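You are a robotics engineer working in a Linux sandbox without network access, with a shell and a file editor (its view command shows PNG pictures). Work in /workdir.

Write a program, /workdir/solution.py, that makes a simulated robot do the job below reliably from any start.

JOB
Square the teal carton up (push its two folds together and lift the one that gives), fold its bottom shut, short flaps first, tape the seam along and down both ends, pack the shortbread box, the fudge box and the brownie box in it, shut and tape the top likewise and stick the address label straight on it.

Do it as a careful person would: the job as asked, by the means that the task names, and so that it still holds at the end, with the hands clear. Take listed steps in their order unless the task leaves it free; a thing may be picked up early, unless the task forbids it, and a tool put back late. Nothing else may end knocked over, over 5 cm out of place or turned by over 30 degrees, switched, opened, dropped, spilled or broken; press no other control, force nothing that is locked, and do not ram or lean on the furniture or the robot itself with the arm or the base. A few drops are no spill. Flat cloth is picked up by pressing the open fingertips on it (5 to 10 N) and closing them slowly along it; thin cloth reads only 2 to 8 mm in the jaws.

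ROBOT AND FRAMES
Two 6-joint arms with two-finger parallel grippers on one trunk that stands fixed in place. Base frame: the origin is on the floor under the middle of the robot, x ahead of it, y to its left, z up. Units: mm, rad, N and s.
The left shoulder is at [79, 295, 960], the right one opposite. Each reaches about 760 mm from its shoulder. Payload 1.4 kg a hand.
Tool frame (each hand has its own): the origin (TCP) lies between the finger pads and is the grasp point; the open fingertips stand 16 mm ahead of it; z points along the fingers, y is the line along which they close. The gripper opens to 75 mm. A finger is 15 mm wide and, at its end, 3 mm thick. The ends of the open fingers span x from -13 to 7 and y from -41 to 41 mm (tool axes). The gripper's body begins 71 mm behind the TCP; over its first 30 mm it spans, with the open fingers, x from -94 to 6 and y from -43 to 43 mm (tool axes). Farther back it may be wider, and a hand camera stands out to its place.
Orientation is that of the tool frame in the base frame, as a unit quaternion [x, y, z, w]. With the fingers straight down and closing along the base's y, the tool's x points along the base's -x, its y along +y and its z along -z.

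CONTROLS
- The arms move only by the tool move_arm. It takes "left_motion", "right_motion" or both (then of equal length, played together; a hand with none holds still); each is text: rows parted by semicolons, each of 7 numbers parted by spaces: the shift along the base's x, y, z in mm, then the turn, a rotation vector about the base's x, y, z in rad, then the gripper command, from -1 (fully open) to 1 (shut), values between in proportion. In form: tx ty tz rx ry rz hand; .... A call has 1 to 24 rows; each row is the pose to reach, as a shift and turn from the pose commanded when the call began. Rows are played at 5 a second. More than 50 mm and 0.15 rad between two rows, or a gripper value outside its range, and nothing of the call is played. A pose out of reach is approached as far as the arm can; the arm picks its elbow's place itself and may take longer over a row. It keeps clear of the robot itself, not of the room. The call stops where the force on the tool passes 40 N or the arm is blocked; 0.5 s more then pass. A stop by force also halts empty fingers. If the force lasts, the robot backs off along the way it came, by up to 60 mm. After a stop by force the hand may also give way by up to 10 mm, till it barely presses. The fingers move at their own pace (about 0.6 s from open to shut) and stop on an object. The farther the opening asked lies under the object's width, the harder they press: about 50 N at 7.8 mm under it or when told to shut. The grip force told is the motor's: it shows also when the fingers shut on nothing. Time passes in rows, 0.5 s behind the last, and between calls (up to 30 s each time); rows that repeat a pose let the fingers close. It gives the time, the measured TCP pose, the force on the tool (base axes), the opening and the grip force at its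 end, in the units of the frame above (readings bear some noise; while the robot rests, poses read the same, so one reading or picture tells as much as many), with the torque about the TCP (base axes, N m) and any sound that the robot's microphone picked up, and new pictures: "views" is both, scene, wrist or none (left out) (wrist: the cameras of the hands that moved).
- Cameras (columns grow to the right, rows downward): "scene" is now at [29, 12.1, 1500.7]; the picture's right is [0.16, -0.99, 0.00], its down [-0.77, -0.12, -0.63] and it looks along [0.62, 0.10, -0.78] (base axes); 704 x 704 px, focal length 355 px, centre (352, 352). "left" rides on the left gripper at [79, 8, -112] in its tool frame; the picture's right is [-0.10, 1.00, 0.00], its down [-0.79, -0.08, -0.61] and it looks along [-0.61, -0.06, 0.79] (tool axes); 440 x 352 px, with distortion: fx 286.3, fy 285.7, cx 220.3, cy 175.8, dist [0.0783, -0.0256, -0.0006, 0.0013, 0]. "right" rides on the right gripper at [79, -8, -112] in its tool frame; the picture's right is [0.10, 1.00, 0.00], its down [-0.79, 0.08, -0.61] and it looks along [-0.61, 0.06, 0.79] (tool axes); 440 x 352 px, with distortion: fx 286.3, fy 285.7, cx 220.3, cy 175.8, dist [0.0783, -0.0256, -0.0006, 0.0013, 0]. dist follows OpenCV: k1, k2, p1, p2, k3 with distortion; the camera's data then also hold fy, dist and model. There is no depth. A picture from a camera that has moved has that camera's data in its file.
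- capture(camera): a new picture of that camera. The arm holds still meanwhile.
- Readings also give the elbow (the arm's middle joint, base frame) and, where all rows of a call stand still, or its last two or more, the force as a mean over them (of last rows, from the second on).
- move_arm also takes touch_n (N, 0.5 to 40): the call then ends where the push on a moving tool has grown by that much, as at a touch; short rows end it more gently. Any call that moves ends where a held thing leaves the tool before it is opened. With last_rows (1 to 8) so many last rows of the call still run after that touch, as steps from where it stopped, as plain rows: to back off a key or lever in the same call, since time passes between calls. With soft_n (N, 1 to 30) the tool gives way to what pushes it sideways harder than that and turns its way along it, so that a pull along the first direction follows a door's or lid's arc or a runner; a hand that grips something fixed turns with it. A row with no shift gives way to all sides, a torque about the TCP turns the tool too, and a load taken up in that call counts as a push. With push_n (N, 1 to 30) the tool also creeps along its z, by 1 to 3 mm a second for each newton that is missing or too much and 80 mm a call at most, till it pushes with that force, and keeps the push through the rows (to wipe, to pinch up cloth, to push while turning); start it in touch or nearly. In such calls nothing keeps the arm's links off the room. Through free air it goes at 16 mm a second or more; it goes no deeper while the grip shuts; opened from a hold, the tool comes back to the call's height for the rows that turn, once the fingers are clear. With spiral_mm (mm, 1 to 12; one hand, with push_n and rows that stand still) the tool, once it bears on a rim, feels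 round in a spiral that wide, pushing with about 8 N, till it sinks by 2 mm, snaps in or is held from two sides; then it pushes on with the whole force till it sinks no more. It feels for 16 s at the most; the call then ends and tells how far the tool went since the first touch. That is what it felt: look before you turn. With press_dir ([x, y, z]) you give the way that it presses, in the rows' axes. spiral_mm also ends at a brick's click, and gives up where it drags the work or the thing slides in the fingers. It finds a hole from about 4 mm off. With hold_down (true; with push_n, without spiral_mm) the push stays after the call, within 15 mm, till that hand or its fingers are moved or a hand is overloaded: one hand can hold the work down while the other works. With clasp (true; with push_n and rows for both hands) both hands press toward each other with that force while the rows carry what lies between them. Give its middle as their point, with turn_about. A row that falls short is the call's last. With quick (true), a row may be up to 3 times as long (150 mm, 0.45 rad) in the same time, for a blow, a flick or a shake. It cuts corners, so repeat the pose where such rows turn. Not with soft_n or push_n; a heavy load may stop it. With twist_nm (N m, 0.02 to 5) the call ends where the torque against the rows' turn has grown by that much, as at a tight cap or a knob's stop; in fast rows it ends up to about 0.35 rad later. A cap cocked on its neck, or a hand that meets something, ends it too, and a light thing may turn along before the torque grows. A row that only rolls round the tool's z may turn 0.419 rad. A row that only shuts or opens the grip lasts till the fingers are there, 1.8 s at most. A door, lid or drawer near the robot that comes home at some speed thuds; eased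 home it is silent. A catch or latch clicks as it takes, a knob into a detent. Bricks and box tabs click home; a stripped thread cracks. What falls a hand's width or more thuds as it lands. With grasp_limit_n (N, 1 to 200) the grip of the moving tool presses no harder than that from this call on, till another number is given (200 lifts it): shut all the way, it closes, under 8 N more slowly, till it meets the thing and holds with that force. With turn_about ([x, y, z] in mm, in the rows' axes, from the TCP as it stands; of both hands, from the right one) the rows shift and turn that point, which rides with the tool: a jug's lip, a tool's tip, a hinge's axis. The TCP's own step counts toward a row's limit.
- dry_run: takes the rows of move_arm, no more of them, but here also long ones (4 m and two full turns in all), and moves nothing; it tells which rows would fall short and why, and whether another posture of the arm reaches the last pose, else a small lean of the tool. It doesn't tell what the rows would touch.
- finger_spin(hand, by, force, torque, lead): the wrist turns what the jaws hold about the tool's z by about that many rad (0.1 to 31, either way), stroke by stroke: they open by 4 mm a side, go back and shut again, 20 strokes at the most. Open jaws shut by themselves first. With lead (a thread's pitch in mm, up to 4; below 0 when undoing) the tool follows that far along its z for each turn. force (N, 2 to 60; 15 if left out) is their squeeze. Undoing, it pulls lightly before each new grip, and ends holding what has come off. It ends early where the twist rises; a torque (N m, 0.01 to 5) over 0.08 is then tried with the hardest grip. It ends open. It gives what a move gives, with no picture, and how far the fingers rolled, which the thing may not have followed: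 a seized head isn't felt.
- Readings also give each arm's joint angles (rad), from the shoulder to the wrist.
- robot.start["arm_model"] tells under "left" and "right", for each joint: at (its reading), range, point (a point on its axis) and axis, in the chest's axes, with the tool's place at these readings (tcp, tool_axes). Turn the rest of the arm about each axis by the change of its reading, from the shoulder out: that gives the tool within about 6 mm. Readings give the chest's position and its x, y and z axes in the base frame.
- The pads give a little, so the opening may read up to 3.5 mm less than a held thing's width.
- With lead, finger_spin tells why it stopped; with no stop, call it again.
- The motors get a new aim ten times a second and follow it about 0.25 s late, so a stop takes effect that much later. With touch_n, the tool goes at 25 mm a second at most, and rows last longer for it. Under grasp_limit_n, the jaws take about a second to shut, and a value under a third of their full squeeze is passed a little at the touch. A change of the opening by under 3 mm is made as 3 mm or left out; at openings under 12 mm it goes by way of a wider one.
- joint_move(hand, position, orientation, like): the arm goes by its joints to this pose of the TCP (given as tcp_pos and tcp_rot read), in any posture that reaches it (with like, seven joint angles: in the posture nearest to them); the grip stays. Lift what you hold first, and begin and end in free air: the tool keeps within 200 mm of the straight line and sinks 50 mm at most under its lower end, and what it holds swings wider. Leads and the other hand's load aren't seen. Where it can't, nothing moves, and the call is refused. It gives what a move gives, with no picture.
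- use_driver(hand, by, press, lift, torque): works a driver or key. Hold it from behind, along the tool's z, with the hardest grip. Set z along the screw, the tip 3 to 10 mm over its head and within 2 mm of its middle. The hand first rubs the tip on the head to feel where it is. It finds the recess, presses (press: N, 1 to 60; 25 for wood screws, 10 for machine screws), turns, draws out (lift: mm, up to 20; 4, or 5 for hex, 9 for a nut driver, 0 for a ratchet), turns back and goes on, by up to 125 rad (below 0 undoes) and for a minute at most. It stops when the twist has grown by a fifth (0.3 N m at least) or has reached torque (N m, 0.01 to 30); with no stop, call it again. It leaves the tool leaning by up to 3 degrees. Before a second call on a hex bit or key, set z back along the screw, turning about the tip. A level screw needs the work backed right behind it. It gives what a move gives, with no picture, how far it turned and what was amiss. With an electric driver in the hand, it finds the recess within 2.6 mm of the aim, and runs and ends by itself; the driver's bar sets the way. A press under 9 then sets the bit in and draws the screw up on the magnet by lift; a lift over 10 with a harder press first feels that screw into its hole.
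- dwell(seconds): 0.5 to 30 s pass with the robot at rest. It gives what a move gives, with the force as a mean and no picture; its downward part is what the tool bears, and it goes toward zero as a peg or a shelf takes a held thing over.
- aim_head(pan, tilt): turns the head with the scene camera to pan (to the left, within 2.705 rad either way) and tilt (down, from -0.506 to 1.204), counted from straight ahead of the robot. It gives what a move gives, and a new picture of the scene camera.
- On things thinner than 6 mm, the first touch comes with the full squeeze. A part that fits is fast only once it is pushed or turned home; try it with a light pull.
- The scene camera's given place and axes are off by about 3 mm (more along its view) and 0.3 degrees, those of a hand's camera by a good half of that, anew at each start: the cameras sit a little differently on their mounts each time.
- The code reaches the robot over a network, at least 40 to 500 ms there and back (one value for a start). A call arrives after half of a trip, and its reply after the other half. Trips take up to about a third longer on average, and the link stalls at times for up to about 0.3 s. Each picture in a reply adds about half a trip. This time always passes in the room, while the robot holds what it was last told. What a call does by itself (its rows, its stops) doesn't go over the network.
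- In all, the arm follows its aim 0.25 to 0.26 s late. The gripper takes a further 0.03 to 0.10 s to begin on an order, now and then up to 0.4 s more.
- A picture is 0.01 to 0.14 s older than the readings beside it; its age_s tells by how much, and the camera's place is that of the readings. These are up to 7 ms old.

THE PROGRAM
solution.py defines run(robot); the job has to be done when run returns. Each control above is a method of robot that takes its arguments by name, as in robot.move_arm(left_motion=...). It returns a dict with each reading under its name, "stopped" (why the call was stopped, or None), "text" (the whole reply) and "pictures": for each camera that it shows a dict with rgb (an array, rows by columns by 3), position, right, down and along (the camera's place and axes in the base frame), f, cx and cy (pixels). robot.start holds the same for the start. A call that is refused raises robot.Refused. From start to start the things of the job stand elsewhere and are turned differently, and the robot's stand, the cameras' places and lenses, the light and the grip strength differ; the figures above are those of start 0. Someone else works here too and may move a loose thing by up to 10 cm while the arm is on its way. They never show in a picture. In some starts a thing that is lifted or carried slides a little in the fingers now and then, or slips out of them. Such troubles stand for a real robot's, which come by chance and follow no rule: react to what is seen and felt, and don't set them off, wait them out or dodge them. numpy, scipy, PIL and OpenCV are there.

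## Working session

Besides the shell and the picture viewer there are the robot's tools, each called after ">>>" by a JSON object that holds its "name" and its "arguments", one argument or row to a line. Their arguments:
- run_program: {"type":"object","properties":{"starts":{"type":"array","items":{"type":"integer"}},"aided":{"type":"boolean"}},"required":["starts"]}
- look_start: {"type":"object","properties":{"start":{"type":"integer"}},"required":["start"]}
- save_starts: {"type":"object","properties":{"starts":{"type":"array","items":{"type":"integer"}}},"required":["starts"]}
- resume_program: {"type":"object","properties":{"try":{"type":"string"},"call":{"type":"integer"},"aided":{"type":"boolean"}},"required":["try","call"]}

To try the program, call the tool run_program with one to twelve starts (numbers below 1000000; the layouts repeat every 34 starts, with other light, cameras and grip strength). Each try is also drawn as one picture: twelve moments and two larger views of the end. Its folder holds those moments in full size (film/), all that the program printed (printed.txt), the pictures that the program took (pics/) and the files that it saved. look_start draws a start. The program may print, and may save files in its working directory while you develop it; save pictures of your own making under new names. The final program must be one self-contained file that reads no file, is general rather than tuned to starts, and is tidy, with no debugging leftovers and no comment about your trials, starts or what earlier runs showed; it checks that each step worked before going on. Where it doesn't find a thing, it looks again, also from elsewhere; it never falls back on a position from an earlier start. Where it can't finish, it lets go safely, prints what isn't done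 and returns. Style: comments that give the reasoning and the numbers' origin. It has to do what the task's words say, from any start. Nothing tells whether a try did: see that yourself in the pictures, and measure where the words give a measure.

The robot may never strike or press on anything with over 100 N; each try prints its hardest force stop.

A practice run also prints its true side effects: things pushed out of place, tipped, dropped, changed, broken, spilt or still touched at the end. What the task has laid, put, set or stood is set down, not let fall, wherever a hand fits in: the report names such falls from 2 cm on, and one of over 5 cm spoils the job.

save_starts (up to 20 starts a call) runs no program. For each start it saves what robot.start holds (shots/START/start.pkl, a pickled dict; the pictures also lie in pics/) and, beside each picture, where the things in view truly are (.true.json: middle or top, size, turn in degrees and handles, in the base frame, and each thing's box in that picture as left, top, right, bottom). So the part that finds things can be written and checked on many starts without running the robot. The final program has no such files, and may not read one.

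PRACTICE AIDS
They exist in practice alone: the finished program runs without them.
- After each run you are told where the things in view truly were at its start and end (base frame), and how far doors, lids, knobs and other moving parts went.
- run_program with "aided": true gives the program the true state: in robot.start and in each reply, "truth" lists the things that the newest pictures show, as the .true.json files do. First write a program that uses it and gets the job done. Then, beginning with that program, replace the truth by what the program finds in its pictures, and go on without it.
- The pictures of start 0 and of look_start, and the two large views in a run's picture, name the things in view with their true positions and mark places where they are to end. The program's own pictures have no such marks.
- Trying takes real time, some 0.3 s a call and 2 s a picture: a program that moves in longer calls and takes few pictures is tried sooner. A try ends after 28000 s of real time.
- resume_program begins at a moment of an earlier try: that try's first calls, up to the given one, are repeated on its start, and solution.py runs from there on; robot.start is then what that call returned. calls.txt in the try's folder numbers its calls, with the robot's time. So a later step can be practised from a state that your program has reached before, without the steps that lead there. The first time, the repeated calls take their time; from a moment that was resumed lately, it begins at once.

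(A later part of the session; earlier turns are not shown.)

```bash
cd /workdir && ls v2 && wc -l v2/*.py && cat tmp/mk.sh && cat v2/b_arms.py
```

```text
a_geo.py
b_arms.py
c1.py
c_things.py
d_eyes.py
e_steps.py
f_tape.py
g_pack.py
h_job.py
i_run.py
r1.py
r2.py
r3.py
r4.py
r5.py
r6.py
r7.py
r8.py
r9.py
x_dev.py
y1.py
y2.py
z_dev.py
   200 v2/a_geo.py
   351 v2/b_arms.py
    37 v2/c1.py
   136 v2/c_things.py
   470 v2/d_eyes.py
   372 v2/e_steps.py
   249 v2/f_tape.py
   124 v2/g_pack.py
   870 v2/h_job.py
    15 v2/i_run.py
     5 v2/r1.py
    17 v2/r2.py
     6 v2/r3.py
    11 v2/r4.py
    20 v2/r5.py
    12 v2/r6.py
    12 v2/r7.py
    20 v2/r8.py
    15 v2/r9.py
    83 v2/x_dev.py
   130 v2/y1.py
    90 v2/y2.py
   132 v2/z_dev.py
  3377 total
#!/bin/bash
# mk.sh [upto] [markfile] [extra]
cd /workdir; cat v2/[a-h]_*.py v2/z_dev.py $3 > solution.py
echo "UPTO=${1:-99}" >> solution.py
if [ -n "$2" ]; then python3 -c "print('MARK=%r'%open('$2','rb').read())" >> solution.py; fi
python3 -m py_compile solution.py


# ------------------------------------------------------------------ motion
# The joints are springs with dry friction. Both were measured from the readings:
# a row is commanded beyond its aim by the friction's lag and by the deflection
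# that makes the wanted force, so forces need no sensor.

STIFFNESS = vec(80, 80, 80, 10, 10, 10)  # N m / rad
LAG = vec(4.5, 13, 10, 11, 9, 8) / 1000  # rad


class Short(Trouble):
    """A row was not played to its end."""


class Key:
    """A pose to pass, the jaws' opening there, and the force (N) and torque (N m) to exert.

    weight (N) is what the hand carries besides, at centre in the tool's axes.
    """

    weight, centre = 0.0, ZERO

    def __init__(self, p, R, width=0.0, force=ZERO, torque=ZERO, weight=0.0, centre=ZERO):
        self.p, self.R, self.width = vec(p), R, float(width)
        self.force, self.torque, self.weight, self.centre = vec(force), vec(torque), weight, centre

    def load(self):
        lift = self.weight * Z
        return np.concatenate([self.force + lift, self.torque + cross(self.R @ self.centre, lift) / 1000])

    def but(self, shift=ZERO, **changes):
        return Key(**{**vars(self), 'p': self.p + shift, **changes})

    def towards(self, other, part):
        mix = {k: v + (getattr(other, k) - v) * part for k, v in vars(self).items() if k != 'R'}
        return Key(R=from_vector(to_vector(other.R @ self.R.T) * part) @ self.R, **mix)


def solve(hand, keys):
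    """Joint angles at the keys, those to command for the keys' forces, and the room left to the limits."""
    q, room = inverse(hand, vec([k.p for k in keys]), vec([k.R for k in keys]))
    load = vec([k.load() for k in keys])
    if not load.any():
        return q, q, room
    aim = q + (jacobian(hand, q) @ load[..., None])[..., 0] / STIFFNESS
    # The elbow must not be commanded through the stretched posture, at 0.24 rad.
    limit = np.minimum(np.minimum(aim - RANGE[:, 0], RANGE[:, 1] - aim).min(-1), aim[:, 2] - 0.35)
    return q, aim, np.minimum(room, limit)


class Arms:
    """Both arms, moved in true poses: the readings are corrected by the joints' zero errors."""

    def __init__(self, robot):
        self.robot = robot
        self.reading = dict(robot.start)
        self.zero = {h: np.zeros(6) for h in HANDS}
        self.bias = {h: np.zeros(6) for h in HANDS}
        self.commanded, self.goal, self.drift = {}, {}, {}
        self.stopped = []  # the hands that were stopped or fell short since they were last at rest
        for hand in HANDS:
            self.restart(hand, self.opening(hand))

    def restart(self, hand, width):
        """Take the measured pose as the commanded one, as the robot does after a stop."""
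        R = Rotation.from_quat(self.reading[hand + '_tcp_rot']).as_matrix()
        self.commanded[hand] = vec(self.reading[hand + '_tcp_pos']), R
        self.goal[hand] = Key(*self.pose(hand), width)
        self.drift[hand] = np.zeros(6)

    def resume(self, hand):
        """In free air after a stop: the pose that the robot then took is not told, so it is given a known one."""
        p, R = self.commanded[hand]
        self.stopped = [other for other in self.stopped if other != hand]
        with suppress(self.robot.Refused):
            self.note(self.robot.joint_move(hand=hand, position=p.tolist(), orientation=Rotation.from_matrix(R).as_quat().tolist(),
                                            like=list(self.reading[hand + '_joint angles'])))

    def note(self, reply):
        self.reading.update(reply)
        return reply

    def read_joints(self, hand):
        j, s = self.reading[hand + '_joint angles'], SIDE[hand]
        return vec(-s * j[0], j[1], j[3], j[4], s * (j[5] - np.pi / 2), -s * j[6])

    def joints(self, hand):
        return self.read_joints(hand) + self.zero[hand]

    def pose(self, hand):
        return forward(hand, self.joints(hand))

    def opening(self, hand):
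        return self.reading[hand + '_grip_width']

    def push(self, hand):
        """The force at the fingertips, from how far the joints are sprung; the wrist's tell it best."""
        q, aim, _ = solve(hand, [self.goal[hand]])
        torque = STIFFNESS * (aim[0] - self.joints(hand))
        doubt = STIFFNESS * LAG
        return np.linalg.lstsq(jacobian(hand, q[0])[:, :3] / doubt[:, None], torque / doubt, rcond=None)[0]

    def wait(self, seconds):
        self.note(self.robot.dwell(seconds=seconds))

    def rows(self, hand, keys):
        """TCP poses to command for the keys, and which way each joint's friction then acts."""
        q, aim, room = solve(hand, [self.goal[hand]] + keys)
        if room[1:].min() < min(room[0], 0) - 0.02:
            raise Trouble('a pose is out of the %s arm\'s reach' % hand)
        drift = [self.drift[hand]]
        for change in np.diff(q, axis=0):
            drift.append(np.clip(drift[-1] + change / 0.003, -1, 1))
        aim = aim[1:] - self.zero[hand] + self.bias[hand] + vec(drift[1:]) * LAG
        p, R = forward(hand, np.clip(aim, RANGE[:, 0] + 0.01, RANGE[:, 1] - 0.01))
        return p - AHEAD * R[..., 2], R, drift[1:]

    def move(self, step=35.0, options=None, **paths):
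        """Take one or both hands through their keys, in step with each other, at most step mm a row."""
        paths = {h: [p] if isinstance(p, Key) else list(p) for h, p in paths.items()}
        count = max(map(len, paths.values()))
        paths = {h: [self.goal[h]] + p + p[-1:] * (count - len(p)) for h, p in paths.items()}
        pieces = np.ones(count)
        for keys in paths.values():
            for i, (a, b) in enumerate(zip(keys, keys[1:])):
                pieces[i] = max(pieces[i], norm(b.p - a.p) / step, norm(to_vector(b.R @ a.R.T)) * 300 / step,
                                norm(b.force - a.force) / 2.5, abs(b.width - a.width) / 20)
        paths = {h: [a.towards(b, (j + 1) / n) for a, b, n in zip(keys, keys[1:], np.ceil(pieces - 1e-6))
                     for j in range(int(n))] for h, keys in paths.items()}
        rows = {h: list(zip(*self.rows(h, keys), keys)) for h, keys in paths.items()}
        self.keep_within_limits(rows)
        for first in range(0, len(next(iter(rows.values()))), 24):
            self.play({h: r[first:first + 24] for h, r in rows.items()}, options or {})

    def keep_within_limits(self, rows):
        """Halve the rows that would pass move_arm's 50 mm or 0.15 rad."""
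        i = 0
        while i < len(next(iter(rows.values()))):
            before = {h: r[i - 1][:2] if i else self.commanded[h] for h, r in rows.items()}
            steps = {h: (r[i][0] - before[h][0], to_vector(r[i][1] @ before[h][1].T)) for h, r in rows.items()}
            if all(norm(shift) < 49 and norm(turn) < 0.148 for shift, turn in steps.values()):
                i += 1
                continue
            for h, (shift, turn) in steps.items():
                rows[h].insert(i, (before[h][0] + shift / 2, from_vector(turn / 2) @ before[h][1]) + rows[h][i][2:])

    def play(self, rows, options):
        motion = {}
        for hand, part in rows.items():
            p0, R0 = self.commanded[hand]
            lines = [(*(p - p0), *to_vector(R @ R0.T), np.clip(1 - k.width / 37.5, -1, 1)) for p, R, _, k in part]
            motion[hand + '_motion'] = ';'.join(' '.join('%.4f' % v for v in line) for line in lines)
        reply = self.note(self.robot.move_arm(**motion, **options))
        short = re.findall(r'(\w+) hand out of reach.*?row (\d+).*?short by ([\d.]+) mm and ([\d.]+) rad', reply['text'])
        for hand, part in rows.items():
            part = [self.commanded[hand]] + part[:min([int(row) for _, row, *_ in short], default=24)]
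            (p0, R0, *_), (p, R, self.drift[hand], self.goal[hand]) = part[-2:]
            # A row that falls short is the call's last, and stays commanded as far as it got.
            turn = to_vector(R0 @ R.T)
            back = min(1, sum((float(mm) + 300 * float(angle)) / (norm(p0 - p) + 300 * norm(turn) + 0.1) for h, _, mm, angle in short if h == hand))
            self.commanded[hand] = p + back * (p0 - p), from_vector(back * turn) @ R
            if reply['stopped']:
                self.restart(hand, self.goal[hand].width)
            if reply['stopped'] or short:
                self.stopped.append(hand)
        if reply['stopped']:
            raise Trouble(reply['stopped'])
        if short:
            raise Short(next(line for line in reply['text'].splitlines() if 'out of reach' in line))

    def jaws(self, hand, width, **options):
        """Open or shut one hand where it is, and give the fingers time to arrive."""
        self.move(options=options, **{hand: [self.goal[hand].but(width=width)] * 3})

    def settle(self, *hands):
        """In free air, take out what the joints still miss of their goal."""
        for hand in hands:
            miss = solve(hand, [self.goal[hand]])[0][0] - self.joints(hand)
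            self.bias[hand] = np.clip(self.bias[hand] + 0.7 * miss, -0.03, 0.03)


# ---------------------------------------------------------------- planning

# The robot's column, plate and shoulders, as large as dry_run shows it to take them, less 8 mm.
BODY = [Block((0, 0, 1200), np.eye(3), (110, 110, 700)), Block((0, 0, 849), np.eye(3), (340, 960, 30))] + [
    Block(shoulder(hand), np.eye(3), (120, 110, 200)) for hand in HANDS]


def clearance(balls, blocks, spare=0.0):
    """Least gap between the arm and the blocks, sparing the first mm of the fingers."""
    keep = BEHIND >= spare
    gaps = [(b.distance(balls[..., keep, :]) - RADII[keep]).min() for b in blocks]
    # A sheet of card may pass between the balls: then there are some close to both of its faces.
    for sheet in (b for b, gap in zip(blocks, gaps[:]) if b.size[2] < 5 and gap < 16):
        local = (balls - sheet.middle) @ sheet.R
        inset = (sheet.size[:2] / 2 - abs(local[..., :2])).min(-1)
        gaps.append(-np.minimum(*[np.where(abs(local[..., 2] - side) < 9, inset, -99).max(-1) for side in (-9, 9)]).max())
    return min(gaps, default=99.0)


def rate(paths, blocks, work=None, spare=20.0, table=True):
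    """Margins (mm) of hands' paths: to joint limits (100 mm a rad), things, the work and each other.

    work(i) gives the blocks that are being handled, as they stand at key i.
    """
    margins, aimed = [], []
    for hand, keys in paths.items():
        q, aim, room = solve(hand, keys)
        width = vec([k.width for k in keys])
        balls = arm_balls(hand, q, width)
        margins += [100 * room.min(), clearance(balls, blocks + BODY)]
        if table:
            margins.append((balls[..., 2] - RADII - TABLE)[:, BEHIND >= spare].min() + 10)
        if work:
            margins.append(min(clearance(b, work(i), spare) for i, b in enumerate(balls)) + 10)
        # The robot keeps its arms apart by their commanded poses, not by the true ones.
        aimed.append((balls, balls if aim is q else arm_balls(hand, aim, width)))
        # It takes an arm for blocked that stays some 120 mm behind its command.
        margins.append(125 - norm(aimed[-1][1] - balls)[:, 0].max())
    if len(aimed) == 2:
        margins.append(min(arm_gap(a, b) for a, b in zip(*aimed)) - 15)
    return vec(margins)


def merit(margins):
    """A soft minimum, so that every narrow margin counts and none beyond some 40 mm does."""
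    return -8 * np.logaddexp.reduce(-np.append(margins, 45) / 8)


def best(margins_of, first, low, high, rounds=250):
    """The numbers within bounds that give the widest margins, by a random climb from a first guess."""
    rng = np.random.default_rng(0)
    low, high = vec(low), vec(high)
    x = np.clip(vec(first), low, high)
    top = merit(margins_of(x))
    for i in range(rounds):
        if top > 33:
            break
        width = (high - low) * 0.35 * 0.15 ** (i / rounds) * (rng.random(len(x)) < max(0.4, 1.5 / len(x)))
        trial = np.clip(x + width * rng.standard_normal(len(x)), low, high)
        value = merit(margins_of(trial)) if width.any() else top
        if value > top:
            x, top = trial, value
    return x, margins_of(x)


def best_of(margins_of, choices, rounds=80, tried=3):
    """The best of several ways, each given as (way, first guess, low, high); the most promising are refined."""
    choices = sorted(choices, key=lambda choice: -merit(margins_of(choice[0], vec(choice[1]))))
    found = []
    for way, *bounds in choices[:tried]:
        found.append((way, *best(lambda v: margins_of(way, v), *bounds, rounds)))
        if merit(found[-1][2]) > 25:
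            break
    return max(found, key=lambda plan: merit(plan[2]))


def route(hand, start, goal, blocks, held=None, other=None):
    """Joint angles along a clear way from one key to another, or None.

    held are balls (tool axes: x, y, z, radius) of what the hand carries, other the balls of the other arm.
    """
    (q0, q1), _, _ = solve(hand, [start, goal])
    radii = RADII if held is None else np.r_[RADII, held[:, 3]]

    def gaps(q):
        balls = arm_balls(hand, q, np.full(len(q), max(start.width, goal.width)))
        if held is not None:
            p, R = forward(hand, q)
            balls = np.concatenate([balls, p[:, None] + held[:, :3] @ R.transpose(0, 2, 1)], 1)
        d = [balls[..., 2] - TABLE] + [b.distance(balls) for b in blocks + BODY]
        if other is not None:
            d.append((cdist(balls.reshape(-1, 3), other) - RADII).min(1).reshape(len(q), -1) - 15)
        return (np.min(d, 0) - radii).min(1), balls

    def through(vias):
        stops = [q0] + vias + [q1]
        counts = [2 + int(abs((b - a) * (550, 550, 400, 300, 250, 200)).max() / 25) for a, b in zip(stops, stops[1:])]
        q = np.vstack([q0] + [np.linspace(a, b, n)[1:] for a, b, n in zip(stops, stops[1:], counts)])
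        gap, balls = gaps(q)
        gone = np.r_[0, np.cumsum(norm(np.diff(balls, axis=0)).max(1))]
        # Near its two ends the way may be as narrow as they are.
        spare = gap - np.minimum(30, np.minimum(gap[0] + 0.15 * gone, gap[-1] + 0.15 * (gone[-1] - gone)) - 3)
        return spare.min(), q, gone, vias, spare.argmin(), np.searchsorted(np.cumsum(vec(counts) - 1), spare.argmin())

    def near(key, shift):
        q, room = inverse(hand, key.p + shift, key.R)
        return [q] if room > 0.03 else []

    def varied(q, spread, lift):
        q = q + rng.normal(0, spread, 6) - rng.uniform(0, lift) * vec(0, 1, 0, 0, 0, 0)
        return np.clip(q, np.maximum(RANGE[:, 0] + 0.1, (-9, -9, 0.6, -9, -9, -9)), RANGE[:, 1] - 0.1)

    rng = np.random.default_rng(1)
    tries = [[]] + [near(start, h * Z) + near(goal, h * Z) for h in (60, 130)]
    tries += [near(start, -h * start.R[:, 2]) + near(goal, -h * goal.R[:, 2]) for h in (50, 100)]
    found = None
    for i in range(400):
        if i < len(tries):
            vias = tries[i]
        elif i < 70:
            ends = [near(k, rng.normal(0, 35, 3) + rng.uniform(0, 90) * Z - rng.uniform(0, 70) * k.R[:, 2]) for k in (start, goal)]
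            vias = ends[0] + [varied((q0 + q1) / 2, 0.25, 0.6)] * (rng.random() < 0.6) + ends[1]
        else:  # the best way so far is bent where it is narrowest
            _, q, _, vias, narrowest, leg = found
            size = rng.uniform(0.03, 0.25)
            vias = vias[:leg] + [varied(q[narrowest], size, size)] + vias[leg:]
            if len(vias) > 1 and rng.random() < len(vias) / 6:
                del vias[rng.choice([k for k in (leg - 1, leg + 1) if 0 <= k < len(vias)])]
        way = through(vias)
        if found is None or way[0] > found[0]:
            found = way
        if found[0] >= -i / 40:
            break
    return found[1:3] if found[0] > -14 else None


def travel(arms, blocks, held=None, step=42.0, **goals):
    """Take hands through free air to their goals: together where they keep apart, else one by one."""
    held = held or {}

    def balls(hand, key):
        return arm_balls(hand, solve(hand, [key])[0], vec([key.width]))[0]

    def keys(hand, way, count=None):
        q, gone = way
        count = count or 1 + int(gone[-1] / step)
        parts = np.arange(1, count + 1) / count
        p, R = forward(hand, np.column_stack([np.interp(parts * gone[-1], gone, j) for j in q.T]))
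        return [arms.goal[hand].towards(goals[hand], f).but(p=a, R=b) for f, a, b in zip(parts, p, R)]

    if len(goals) == 2:
        ways = {h: route(h, arms.goal[h], goals[h], blocks, held.get(h)) for h in HANDS}
        if all(ways.values()) and not held:
            count = 1 + int(max(w[1][-1] for w in ways.values()) / step)
            paths = {h: keys(h, ways[h], count) for h in HANDS}
            gap = [arm_gap(*([balls(h, paths[h][i])] for h in HANDS)) for i in range(count)]
            if min(gap) > min(40, gap[0] - 3, gap[-1] - 3):
                return arms.move(step=49, **paths)
    for order in (list(goals), list(goals)[::-1])[:len(goals)]:
        now, ways = dict(arms.goal), {}
        for hand in order:
            other = HANDS[hand == 'left']
            ways[hand] = route(hand, now[hand], goals[hand], blocks, held.get(hand), balls(other, now[other]))
            now[hand] = goals[hand]
        if all(ways.values()) and (len(goals) == 1 or arm_gap([balls(order[0], goals[order[0]])], [balls(order[1], arms.goal[order[1]])]) > 15):
            for hand in order:
                arms.move(step=49, **{hand: keys(hand, ways[hand])})
            return None
    raise Trouble('no clear way for the arm')
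```

```bash
cd /workdir && sed -n 1,440p v2/h_job.py
```

```text
# ----------------------------------------------------------------- the job

# At rest the hands are out to the sides, and the scene camera sees the whole table.
REST = {hand: Key(*forward(hand, vec(1.15 * SIDE[hand], -0.1, 1.7, 1.1, 0, 0))) for hand in HANDS}
UNKNOWN = Block((600, 0, TABLE + 45), np.eye(3), (800, 1600, 90))  # whatever may lie on the table


class Job:
    def __init__(self, robot):
        self.arms = Arms(robot)
        self.eyes = Eyes(self.arms)
        self.edge = self.corner = self.c = self.flat = self.station = self.gun_home = self.gun_work = None
        self.view = None  # the scene camera's last one with the hands at rest
        self.keep_clear = []  # where no box may lie
        self.places = {}  # x, y and yaw of what lies on the table
        self.packed = {}  # toward which end of the carton each box lies
        self.carried = {}  # for a hand that has lifted a box or the gun: its name and the grip's key

    # ---- moving about

    def things(self, *but):
        return [leaflets(self.edge)] + [b for name, place in self.places.items() if name not in but for b in solid(name, place)]

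    def blocks(self, *but):
        return self.things(*but) + self.c.blocks()

    def park(self, *hands, blocks=()):
        goals = {hand: REST[hand] for hand in hands or HANDS if norm(self.arms.goal[hand].p - REST[hand].p) > 1}
        if goals:
            travel(self.arms, self.blocks() + list(blocks), **goals)
        for hand in set(goals) & set(self.arms.stopped):
            self.arms.resume(hand)

    def reach(self, blocks=None, held=None, **goals):
        """Take hands to their keys, with the other one at rest."""
        for hand in set(HANDS) - set(goals):
            self.park(hand)
        travel(self.arms, blocks or self.blocks(), held, **goals)
        self.arms.settle(*goals)

    def put_back(self, hand):
        """What is in the jaws is set down where it was taken."""
        name, grip = self.carried[hand]
        held = gun_held() if name == 'tape gun' else box_held(box_at(name, *self.places[name]), grip)
        travel(self.arms, self.blocks(name), {hand: held}, **{hand: grip.but(70 * Z)})
        self.arms.move(10, **{hand: [grip.but(10 * Z), grip, grip.but(weight=0)]})
        free = grip.but(weight=0, width=min(75, self.arms.opening(hand) + 26))
        del self.carried[hand]
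        self.arms.move(20, **{hand: [free] * 3 + [free.but(90 * Z)]})

    def let_go(self):
        """What is still in the jaws is put back; empty hands relax, open and draw back by the first way that is free."""
        arms = self.arms
        for hand in HANDS:
            for _ in range(3):
                with suppress(Trouble):
                    if hand in self.carried:
                        arms.move(**{hand: [arms.goal[hand].but(width=0)] * 7})
                        if arms.opening(hand) < 15:
                            del self.carried[hand]
                        else:
                            self.put_back(hand)
            if hand in self.carried:
                raise Trouble('the %s could not be put back' % self.carried[hand][0])
            if norm(arms.goal[hand].p - REST[hand].p) > 1:
                key = Key(*arms.pose(hand), min(75, arms.opening(hand) + 25))
                try:
                    arms.move(12, **{hand: [key] * 3})
                except Trouble:  # where the robot aims now is in doubt
                    arms.restart(hand, key.width)
                    arms.resume(hand)
                for way in [part * unit(way) for part in (60, 30) for way in (Z / 2 - key.R[:, 2], Z, -key.R[:, 2], X + Z)]:
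                    with suppress(Trouble):
                        arms.move(12, **{hand: key.but(way)})
                        break

    def attempt(self, step, *args, look=None, tries=4):
        """A step that went wrong is begun anew, after a fresh look."""
        for turn in range(tries):
            try:
                if turn:
                    self.let_go()
                    (look or self.see_carton)()
                return step(*args)
            except Trouble as trouble:
                if turn == tries - 1:
                    raise
                print('trying again:', trouble)

    def hold(self, hand, width, what, askew=0):
        """Check that the jaws have shut on something so thick; the pads give by up to 3.5 mm."""
        if not max(width - 6, 1) < self.arms.opening(hand) < width + 3 + askew:
            raise Trouble('the %s is not in the jaws' % what)

    # ---- looking

    def look_at(self, x, y, height, distance, avoid=(), blocks=()):
        at, blocks = vec(x, y, TABLE + height), self.blocks() + [UNKNOWN, *blocks]
        hand, key = plan_look(at, distance, blocks, self.c.blocks() if self.c.turns and height < 100 else [], avoid)
        self.reach(blocks, **{hand: key})
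        return self.eyes.look(hand)

    def locate(self, name):
        """The scene camera suggests where a thing lies, and a hand's camera confirms it; else that one searches the table.

        Glare may wash a thing out or fake one, so a doubtful sight counts only if one from elsewhere agrees.
        """
        height, size = LOOKS[name][2:4]
        last = [(self.places.pop(name), 0.5)] if name in self.places else []
        self.park(blocks=[UNKNOWN])
        guesses, sights = find(self.eyes.look(), name, self.edge)[:3] + last, []
        sweep = [(self.edge + x, y) for y in (150, -100, -350, -550) for x in (100, 280)]
        while len(sights) < 16 and (guesses or sweep):
            guesses = [g for g in guesses if sum(norm((place - g[0])[:2]) < 30 for place, *_ in sights) < (3 if g[1] > 0.4 else 1)]
            guesses.sort(key=lambda g: g[1])
            if guesses and (guesses[-1][1] > 0.35 or len(sweep) in (0, 8) and not sights):
                guess = guesses.pop()[0]
                earlier = [sight for sight in sights if norm((sight[0] - guess)[:2]) < 30]
                view = self.look_at(*guess[:2], height, 200 + 1.2 * size, [eye for *_, eye in earlier])
                place, share = confirm(view, name, guess)
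                agreeing = [(good, other) for other, good, _ in earlier if min(good, share) > 0.4 and norm((other - place)[:2]) < 8]
                if share > 0.7 or agreeing:
                    self.places[name] = max(agreeing + [(share, place)], key=lambda sight: sight[0])[1]
                    return
                sights.append((place if share > 0.4 else guess, share, view.eye))
                guesses += [(place, share)] * bool(share > 0.4)
            elif sweep:
                view = self.look_at(*sweep.pop(0), height, 330)
            else:
                break
            guesses += find(view, name, self.edge)[:1]
        place, share, _ = max(sights, key=lambda sight: sight[1], default=(None, 0, None))
        if share < 0.45:
            raise Trouble('the %s was not found' % name)
        self.places[name] = place

    def look_again(self, hand, name, span=20, turn=0.15):
        """From just before the grip, where the arm's errors are nearly those of the grip itself."""
        model, view = handle_parts if name == 'tape gun' else LOOKS[name][0], self.eyes.look(hand)
        place, share = fit(view, model, self.places[name], span, turn)
        # Glare may wash out most of a thing, but the rest would hardly fit just there by chance.
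        if share < (0.25 if norm((place - self.places[name])[:2]) < 12 else 0.45):
            raise Trouble('the %s has moved' % name)
        self.places[name] = place

    def watch(self, view):
        """Someone else may move a loose thing: one that shows better elsewhere is located anew, and a box put out of the way."""
        for name in [name for name in (*BOXES, 'tape gun') if name in self.places]:
            model, here = LOOKS[name][0], self.places[name]
            there, share = fit(view, model, here, 110, 0.5)
            if norm((there - here)[:2]) > 20 and share * view.coverage(model(*there)) > max(0.3, fit(view, model, here, 10, 0.1)[1] + 0.2):
                self.places[name] = there
                self.locate(name)
                if name in BOXES:
                    self.clear_away(name, self.keep_clear)
                else:
                    self.gun_to_work()
                self.park()
                return True
        return False

    def see_carton(self, *states):
        """Find the carton near where it should be, in the one of these states that fits best."""
        states = states or [self.c]
        self.park(blocks=[b for c in states for b in c.blocks()])
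        self.view = view = self.eyes.look()
        for span, turn in ((30, 0.2), (140, 0.7)):
            c, share = likeliest(view, states, span, turn)
            if share > 0.65:
                break
        if share < 0.5:
            self.c = states[0]
            raise Trouble('the carton does not look as it should')
        self.c = c
        return self.see_carton() if self.watch(view) else view

    def carton_unmoved(self):
        if has_moved(self.c, self.view, self.eyes.look()):
            raise Trouble('the carton has moved')

    def find_flat(self):
        travel(self.arms, [UNKNOWN], **REST)
        self.view = view = self.eyes.look()
        self.edge = table_edge(view)
        found = find(view, 'carton', self.edge)
        if not found or found[0][1] < 0.5:
            raise Trouble('the flat carton was not found')
        self.c = flat_at(*found[0][0])
        return view

    def calibrate(self, views, blocks, near):
        """The hands are read up to 6 degrees off; their cameras' views of the flat carton tell by how much."""
        for hand in HANDS:
            for key in calibration_keys(hand, self.c, blocks, near):
                self.reach(blocks, **{hand: key})
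                views.append(self.eyes.look(hand))
        self.park(blocks=blocks)
        self.carton_unmoved()
        self.c, shares = self.eyes.calibrate(views, self.c)
        views[1:] = [view for view, share in zip(views[1:], shares[1:]) if share > 0.3]
        if min(sum(view.camera == hand for view in views) for hand in HANDS) < 3:
            raise Trouble('the hands\' cameras disagree')

    def survey(self):
        self.arms.robot.aim_head(pan=-0.1, tilt=1.0)
        views = [self.find_flat()]
        self.calibrate(views, self.things() + [UNKNOWN], False)
        for place, _ in find(views[0], 'tray', self.edge)[:1]:
            self.places['tray'] = place
        for name in ('label', *BOXES, 'tape gun'):
            self.locate(name)
        self.calibrate(views, self.blocks(), True)
        self.see_carton()
        self.choose_places()

    def choose_places(self):
        """The carton's places, standing and flat, and the gun's; each of them keeps 290 mm from the gun's."""
        def gun_place(carton_y, *flats):
            return work_place(gun, carton_y - 290, [leaflets(self.edge)] + disc((*self.station[:2], TABLE), 150, 400), flats)
        gun = self.places['tape gun']
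        self.corner = vec(self.edge, gun[1] - 100)  # the table goes on for at least 115 mm beyond the gun
        self.choose_station(-np.inf)
        gun_y = gun_place(self.station[1] - 5)[1]
        self.choose_station(gun_y)
        self.flat = self.flat_place(gun_y)
        self.gun_work = gun_place(min(gun_y + 290, self.flat.middle[1]), self.flat)

    def choose_station(self, gun_y):
        """The standing carton keeps off the leaflet, the label's feeder and the gun's nose.

        Where that brings it nearer to the robot it also goes to the right, so that the gun passes the robot's body.
        """
        x = min(max(self.edge + 145, STATION[0]), self.edge + DEPTH - 144)
        feeder = solid('label', self.places['label'])[0]
        for y in np.linspace(STATION[1] - 2 * max(0, STATION[0] - x), -190, 9):  # the left hand reaches no farther
            if Carton(0, 0, best_yaw(x, y), 3, np.pi / 2).moved_to(vec(x, y)).body().gap(feeder) > 45:
                break
        y = max(y, gun_y + 300)
        self.station = vec(x, y, best_yaw(x, y))

    def flat_place(self, gun_y):
        """Where both hands get at the flat carton: square to the table, or turned so that the left hand passes the label's feeder."""
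        (x, y, _), feeder = self.station, solid('label', self.places['label'])
        things, found = [leaflets(self.edge), *feeder], []
        for yaw, far_corner in ((-90, 142), (-80, 168), (-71, 188)):
            for aside in np.arange(max(gun_y + 290, y - 75, -235), -280, -5):
                flat = flat_at(min(x, 475, self.edge + DEPTH - far_corner), aside, rad(yaw))
                if footprint(flat).gap(feeder[0]) > 12:
                    break
            found.append((min(plan_swing(with_flap(flat, RAISED), things)[2].min(), plan_pry(flat, things)[1].min() - 3), flat))
            if found[-1][0] > 10:
                break
        return max(found, key=lambda rated: rated[0])[1]

    # ---- making room

    def flat_stages(self, to):
        start, end = [vec(*c.middle[:2], c.yaw) for c in (self.c, to)]
        return [flat_at(*place) for place in np.linspace(start, end, 5)]

    def slide_flat(self, to):
        """Both hands press on the flat carton and draw it along, till the joints' readings show that they have gone the whole way."""
        arms, paths = self.arms, plan_slide(self.flat_stages(to), self.things())[0]

        def both(keys_of):
            arms.move(8, **{hand: keys_of(i, paths[hand]) for i, hand in enumerate(HANDS)})

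        def tips():
            return vec([arms.pose(hand)[0] * (1, 1, 0) for hand in HANDS])
        self.reach(**{hand: keys[0].but(45 * Z, force=ZERO) for hand, keys in paths.items()})
        self.carton_unmoved()
        both(lambda i, keys: [keys[0].but(force=ZERO), keys[0]])
        ways = vec([keys[-1].p - keys[0].p for keys in paths.values()])
        goals, pulls = tips() + ways, 0.5 * SLIDE_N * ways / np.maximum(norm(ways), 10)[:, None]  # card rubs with half of the load
        both(lambda i, keys: [key.but(force=key.force + pulls[i]) for key in keys[1:]])
        for _ in range(4):
            misses = goals - tips()
            if norm(misses).max() < 7:
                break
            pulls = pulls + 0.1 * misses
            both(lambda i, keys: [keys[-1].but(force=keys[-1].force + pulls[i])] * 2)
        misses = goals - tips()
        both(lambda i, keys: [keys[-1].but(up * Z - misses[i], force=part * keys[-1].force) for up, part in ((0, 1), (0, 0), (40, 0))])
        self.see_carton(to.but(flaps=self.c.flaps))

    def draw_nearer(self, name):
        """A box beyond the jaws' reach is raked toward the robot."""
        hand, v, _ = plan_rake(box_at(name, *self.places[name]), self.things(name))
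        self.reach(**{hand: rake_keys(box_at(name, *self.places[name]), *v)[0]})
        self.look_again(hand, name)
        self.arms.move(6, **{hand: rake_keys(box_at(name, *self.places[name]), *v)[1:]})
        self.places[name] -= 40 * X
        self.locate(name)

    def grab(self, hand, name, grip_of):
        """Take a box with 15 N, which doesn't dent it, and lift it just clear of the others."""
        self.reach(**{hand: grip_of(box_at(name, *self.places[name])).but(50 * Z)})
        self.look_again(hand, name)
        grip = grip_of(box_at(name, *self.places[name]))
        self.arms.move(10, **{hand: [grip.but(40 * Z), grip]})
        self.arms.move(options=dict(grasp_limit_n=15), **{hand: [grip.but(width=0)] * 7})
        self.hold(hand, BOXES[name][1], name, askew=6)  # while it rubs on the table, it may not turn square into the jaws
        self.carried[hand] = [name, grip.but(width=0, weight=1.0)]
        self.arms.move(12, **{hand: grip.but(40 * Z, width=0, weight=1.0)})
        self.hold(hand, BOXES[name][1], name)

    def relay(self, name, keep_clear):
        """Put a box out of the way, if possible where the right hand can take it for packing."""
        blocks, standing = self.blocks(name), Carton(0, 0, self.station[2], 3, np.pi / 2).moved_to(self.station)
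        plan = plan_relay(box_at(name, *self.places[name]), name, blocks, self.things(name) + standing.blocks(), self.corner, keep_clear)
        if not plan:
            return self.draw_nearer(name)
        _, hand, way, v, spot = plan
        self.grab(hand, name, lambda box: pick_key(box, way, *v))
        put = box_key(spot, way, *v[:2]).but(weight=1.0)
        travel(self.arms, blocks, {hand: box_held(spot, put)}, **{hand: put.but(45 * Z)})
        self.arms.move(8, **{hand: [put, put.but(weight=0, force=-Z)]})
        self.hold(hand, BOXES[name][1], name)
        free = put.but(weight=0, width=75)
        self.carried.clear()
        self.arms.move(15, **{hand: [free] * 4 + [free.but(45 * Z)]})
        self.places[name] = vec(*spot.middle[:2], azimuth(spot.R[:, 0]))
        return self.look_again(hand, name, 35, 0.4)

    def meets(self, name, blocks):
        box = box_at(name, *self.places[name])
        outline = vec([box.at(x, y, 0) for x in np.linspace(-0.5, 0.5, 4) * box.size[0] for y in (-26, 26)]) * (1, 1, 0) + TABLE * Z
        return any(b.distance(outline).min() < 4 for b in blocks)

    def clear_away(self, name, blocks):
        for _ in range(5):
            self.attempt(lambda: self.meets(name, blocks) and self.relay(name, blocks), look=lambda: self.locate(name))

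    def gun_room(self, to):
        """What the gun sweeps on its way there."""
        return [b for place in np.linspace(self.places['tape gun'], to, 4) for b in solid('tape gun', place)]

    def make_room(self):
        """The gun makes way, the flat carton is laid where both hands get at it, and no box stays where that is going to move."""
        (x, y, _), flat = self.station, self.flat
        # The hands need room to the left of the flat carton and in front of it; behind the standing one they don't reach.
        self.keep_clear = disc((x, y, TABLE), 165, 200) + self.gun_room(self.gun_work) + [
            Block(flat.middle, flat.R, (425, 270, 200)), Block(flat.middle - 150 * flat.R[:, 1], flat.R, (220, 130, 200)),
            Block((x + 150, y, TABLE), np.eye(3), (300, 320, 200))]
        self.gun_to_work()
        slides = 0
        for _ in range(12):
            # With each slide that falls short, less will do.
            laid = norm(self.c.middle - flat.middle) < 12 + 5 * slides and abs(self.c.yaw - flat.yaw) < rad(4 + 2 * slides)
            swept = [] if laid else [footprint(c) for c in self.flat_stages(flat)[1:]]
            in_way = [name for name in BOXES if self.meets(name, swept or self.keep_clear)]
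            if in_way:
                self.clear_away(in_way[0], swept + self.keep_clear)
                self.see_carton()
            elif swept:
                self.attempt(self.slide_flat, flat)
                slides += 1
            else:
                return
        raise Trouble('there is no room for the carton')

    # ---- squaring up

    def pry_flap(self):
        """Under the edge of the upper bottom flap there is a gap of 5 mm: the lower finger feels for it and hooks in."""
        arms, c = self.arms, with_flap(self.c, 0)
        self.reach(**{hand: k[0] for hand, k in plan_pry(c, self.things())[0].items()})
        seen, share = fit_carton(self.eyes.look('right'), self.c, 15, 0.05)
        if share < 0.5:
            raise Trouble('the carton has moved')
        c = with_flap(seen, 0)
        keys = plan_pry(c, self.things())[0]
        R, ahead, edge = keys['right'][0].R, c.R[:, 1], flap_edge(c, 0)

        def low(p, force=ZERO, width=PRY_WIDTH):
            return lower_finger(p, R, width, force)

        def tip():
            return arms.pose('right')[0] - low(ZERO).p
        hold, top = keys['left'][1], edge + 12 * ahead + CARD * Z
        arms.move(20, left=hold.but(10 * Z, force=ZERO), right=low(top + 12 * Z))
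        arms.move(6, left=hold, right=[low(top), low(top - 5 * Z, -Z)])
        # The flap's face gives the height. Rubbing on the table the finger would jam, so it creeps up to the gap in the air, steered by the readings.
        level = tip()[2] - 7
        aim = (edge - RUN_UP * ahead) * (1, 1, 0) + (level + 2) * Z
        arms.move(10, right=[low(tip() + 10 * Z), low(aim + 16 * Z), low(aim + 2 * Z)])
        for _ in range(5):
            aim[2] += np.clip(0.8 * (level - tip()[2]), -2, 3)
            aim = aim + 2 * ahead
            arms.move(right=[low(aim)] * 2)
        arms.move(4, right=low(aim + 15 * ahead))
        hooked = tip()
        up = level - TABLE - 6
        arms.move(5, right=[low(hooked, 2 * ahead), low(hooked + 3 * Z, 2.5 * ahead + Z)])
        # The pad clings to the edge. Wedging it deeper would shove the carton, so it lifts till the flap takes a set.
        way = unit(Z + 0.5 * ahead)
        for _ in range(12):
            angle = np.arcsin(np.clip(((tip() - hooked)[2] - 5) / FLAP, 0, 1))
            if angle > rad(31):
                break
            arms.move(right=[low(tip() + 4 * way, np.clip(arms.push('right') @ way + 1, 2.5, 8) * way)] * 2)
        if arms.push('right') @ way < 2:
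            raise Trouble('the finger slipped off the flap')
        arms.wait(4)
        shift = np.clip((tip() - flap_edge(c, angle)) @ ahead - 5, -8, 20) * ahead + (up - 2) * Z
        inside = [low(shift + flap_edge(c, rad(10)) + depth * R[:, 2]) for depth in (4, 17)]
        shutting = [low(shift + flap_edge(c, rad(20)) + 18 * R[:, 2], 2 * way, width) for width in (PRY_WIDTH, 18, 4)]
        bend, further, loose, away = [k.but(shift) for k in keys['right'][4:]]
        arms.move(6, right=inside)
        arms.move(6, dict(grasp_limit_n=45), right=shutting + [bend] * 4)
        self.hold('right', CARD + 4, 'flap')
        # Held bent for some seconds, the flap stays up by itself.
        arms.move(10, right=further)
        arms.wait(6)
        off = hold.but(force=ZERO)
        arms.move(12, right=[loose.but(width=0)] * 2 + [loose] * 2 + [away])
        arms.move(12, left=[off, off.but(40 * Z)])
        self.see_carton(with_flap(c, RAISED), with_flap(c, RAISED / 2))
        if -self.c.flaps[BOTTOM, 'back'] < ENOUGH:
            raise Trouble('the flap did not stay up')

    def swing(self):
        """The left hand pushes its fold toward the other one, which the right hand lifts by the flap next to it."""
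        arms = self.arms
        if self.c.shear < rad(15) and -self.c.flaps[BOTTOM, 'back'] < ENOUGH:
            self.pry_flap()
        c = self.c
        swing, side, _ = plan_swing(c, self.things())
        keys, entry, (dip, skew) = swing_keys(c, swing, side), entry_keys(c, *swing[3:5], side), swing[3:5]
        first = keys['left'][0].but(force=ZERO)
        self.reach(left=first.but(40 * Z), right=entry[0])
        self.carton_unmoved()
        arms.move(8, left=[first.but(10 * Z), first, first.but(force=-6 * Z * (c.shear < rad(15)))])
        arms.move(10, dict(grasp_limit_n=45), right=entry[1:] + entry[-1:] * 4)
        self.hold('right', CARD + 2, 'flap')
        arms.move(10, **keys)
        self.hold('right', CARD, 'flap')
        # The folds spring back, so they are bent well past square and held there.
```

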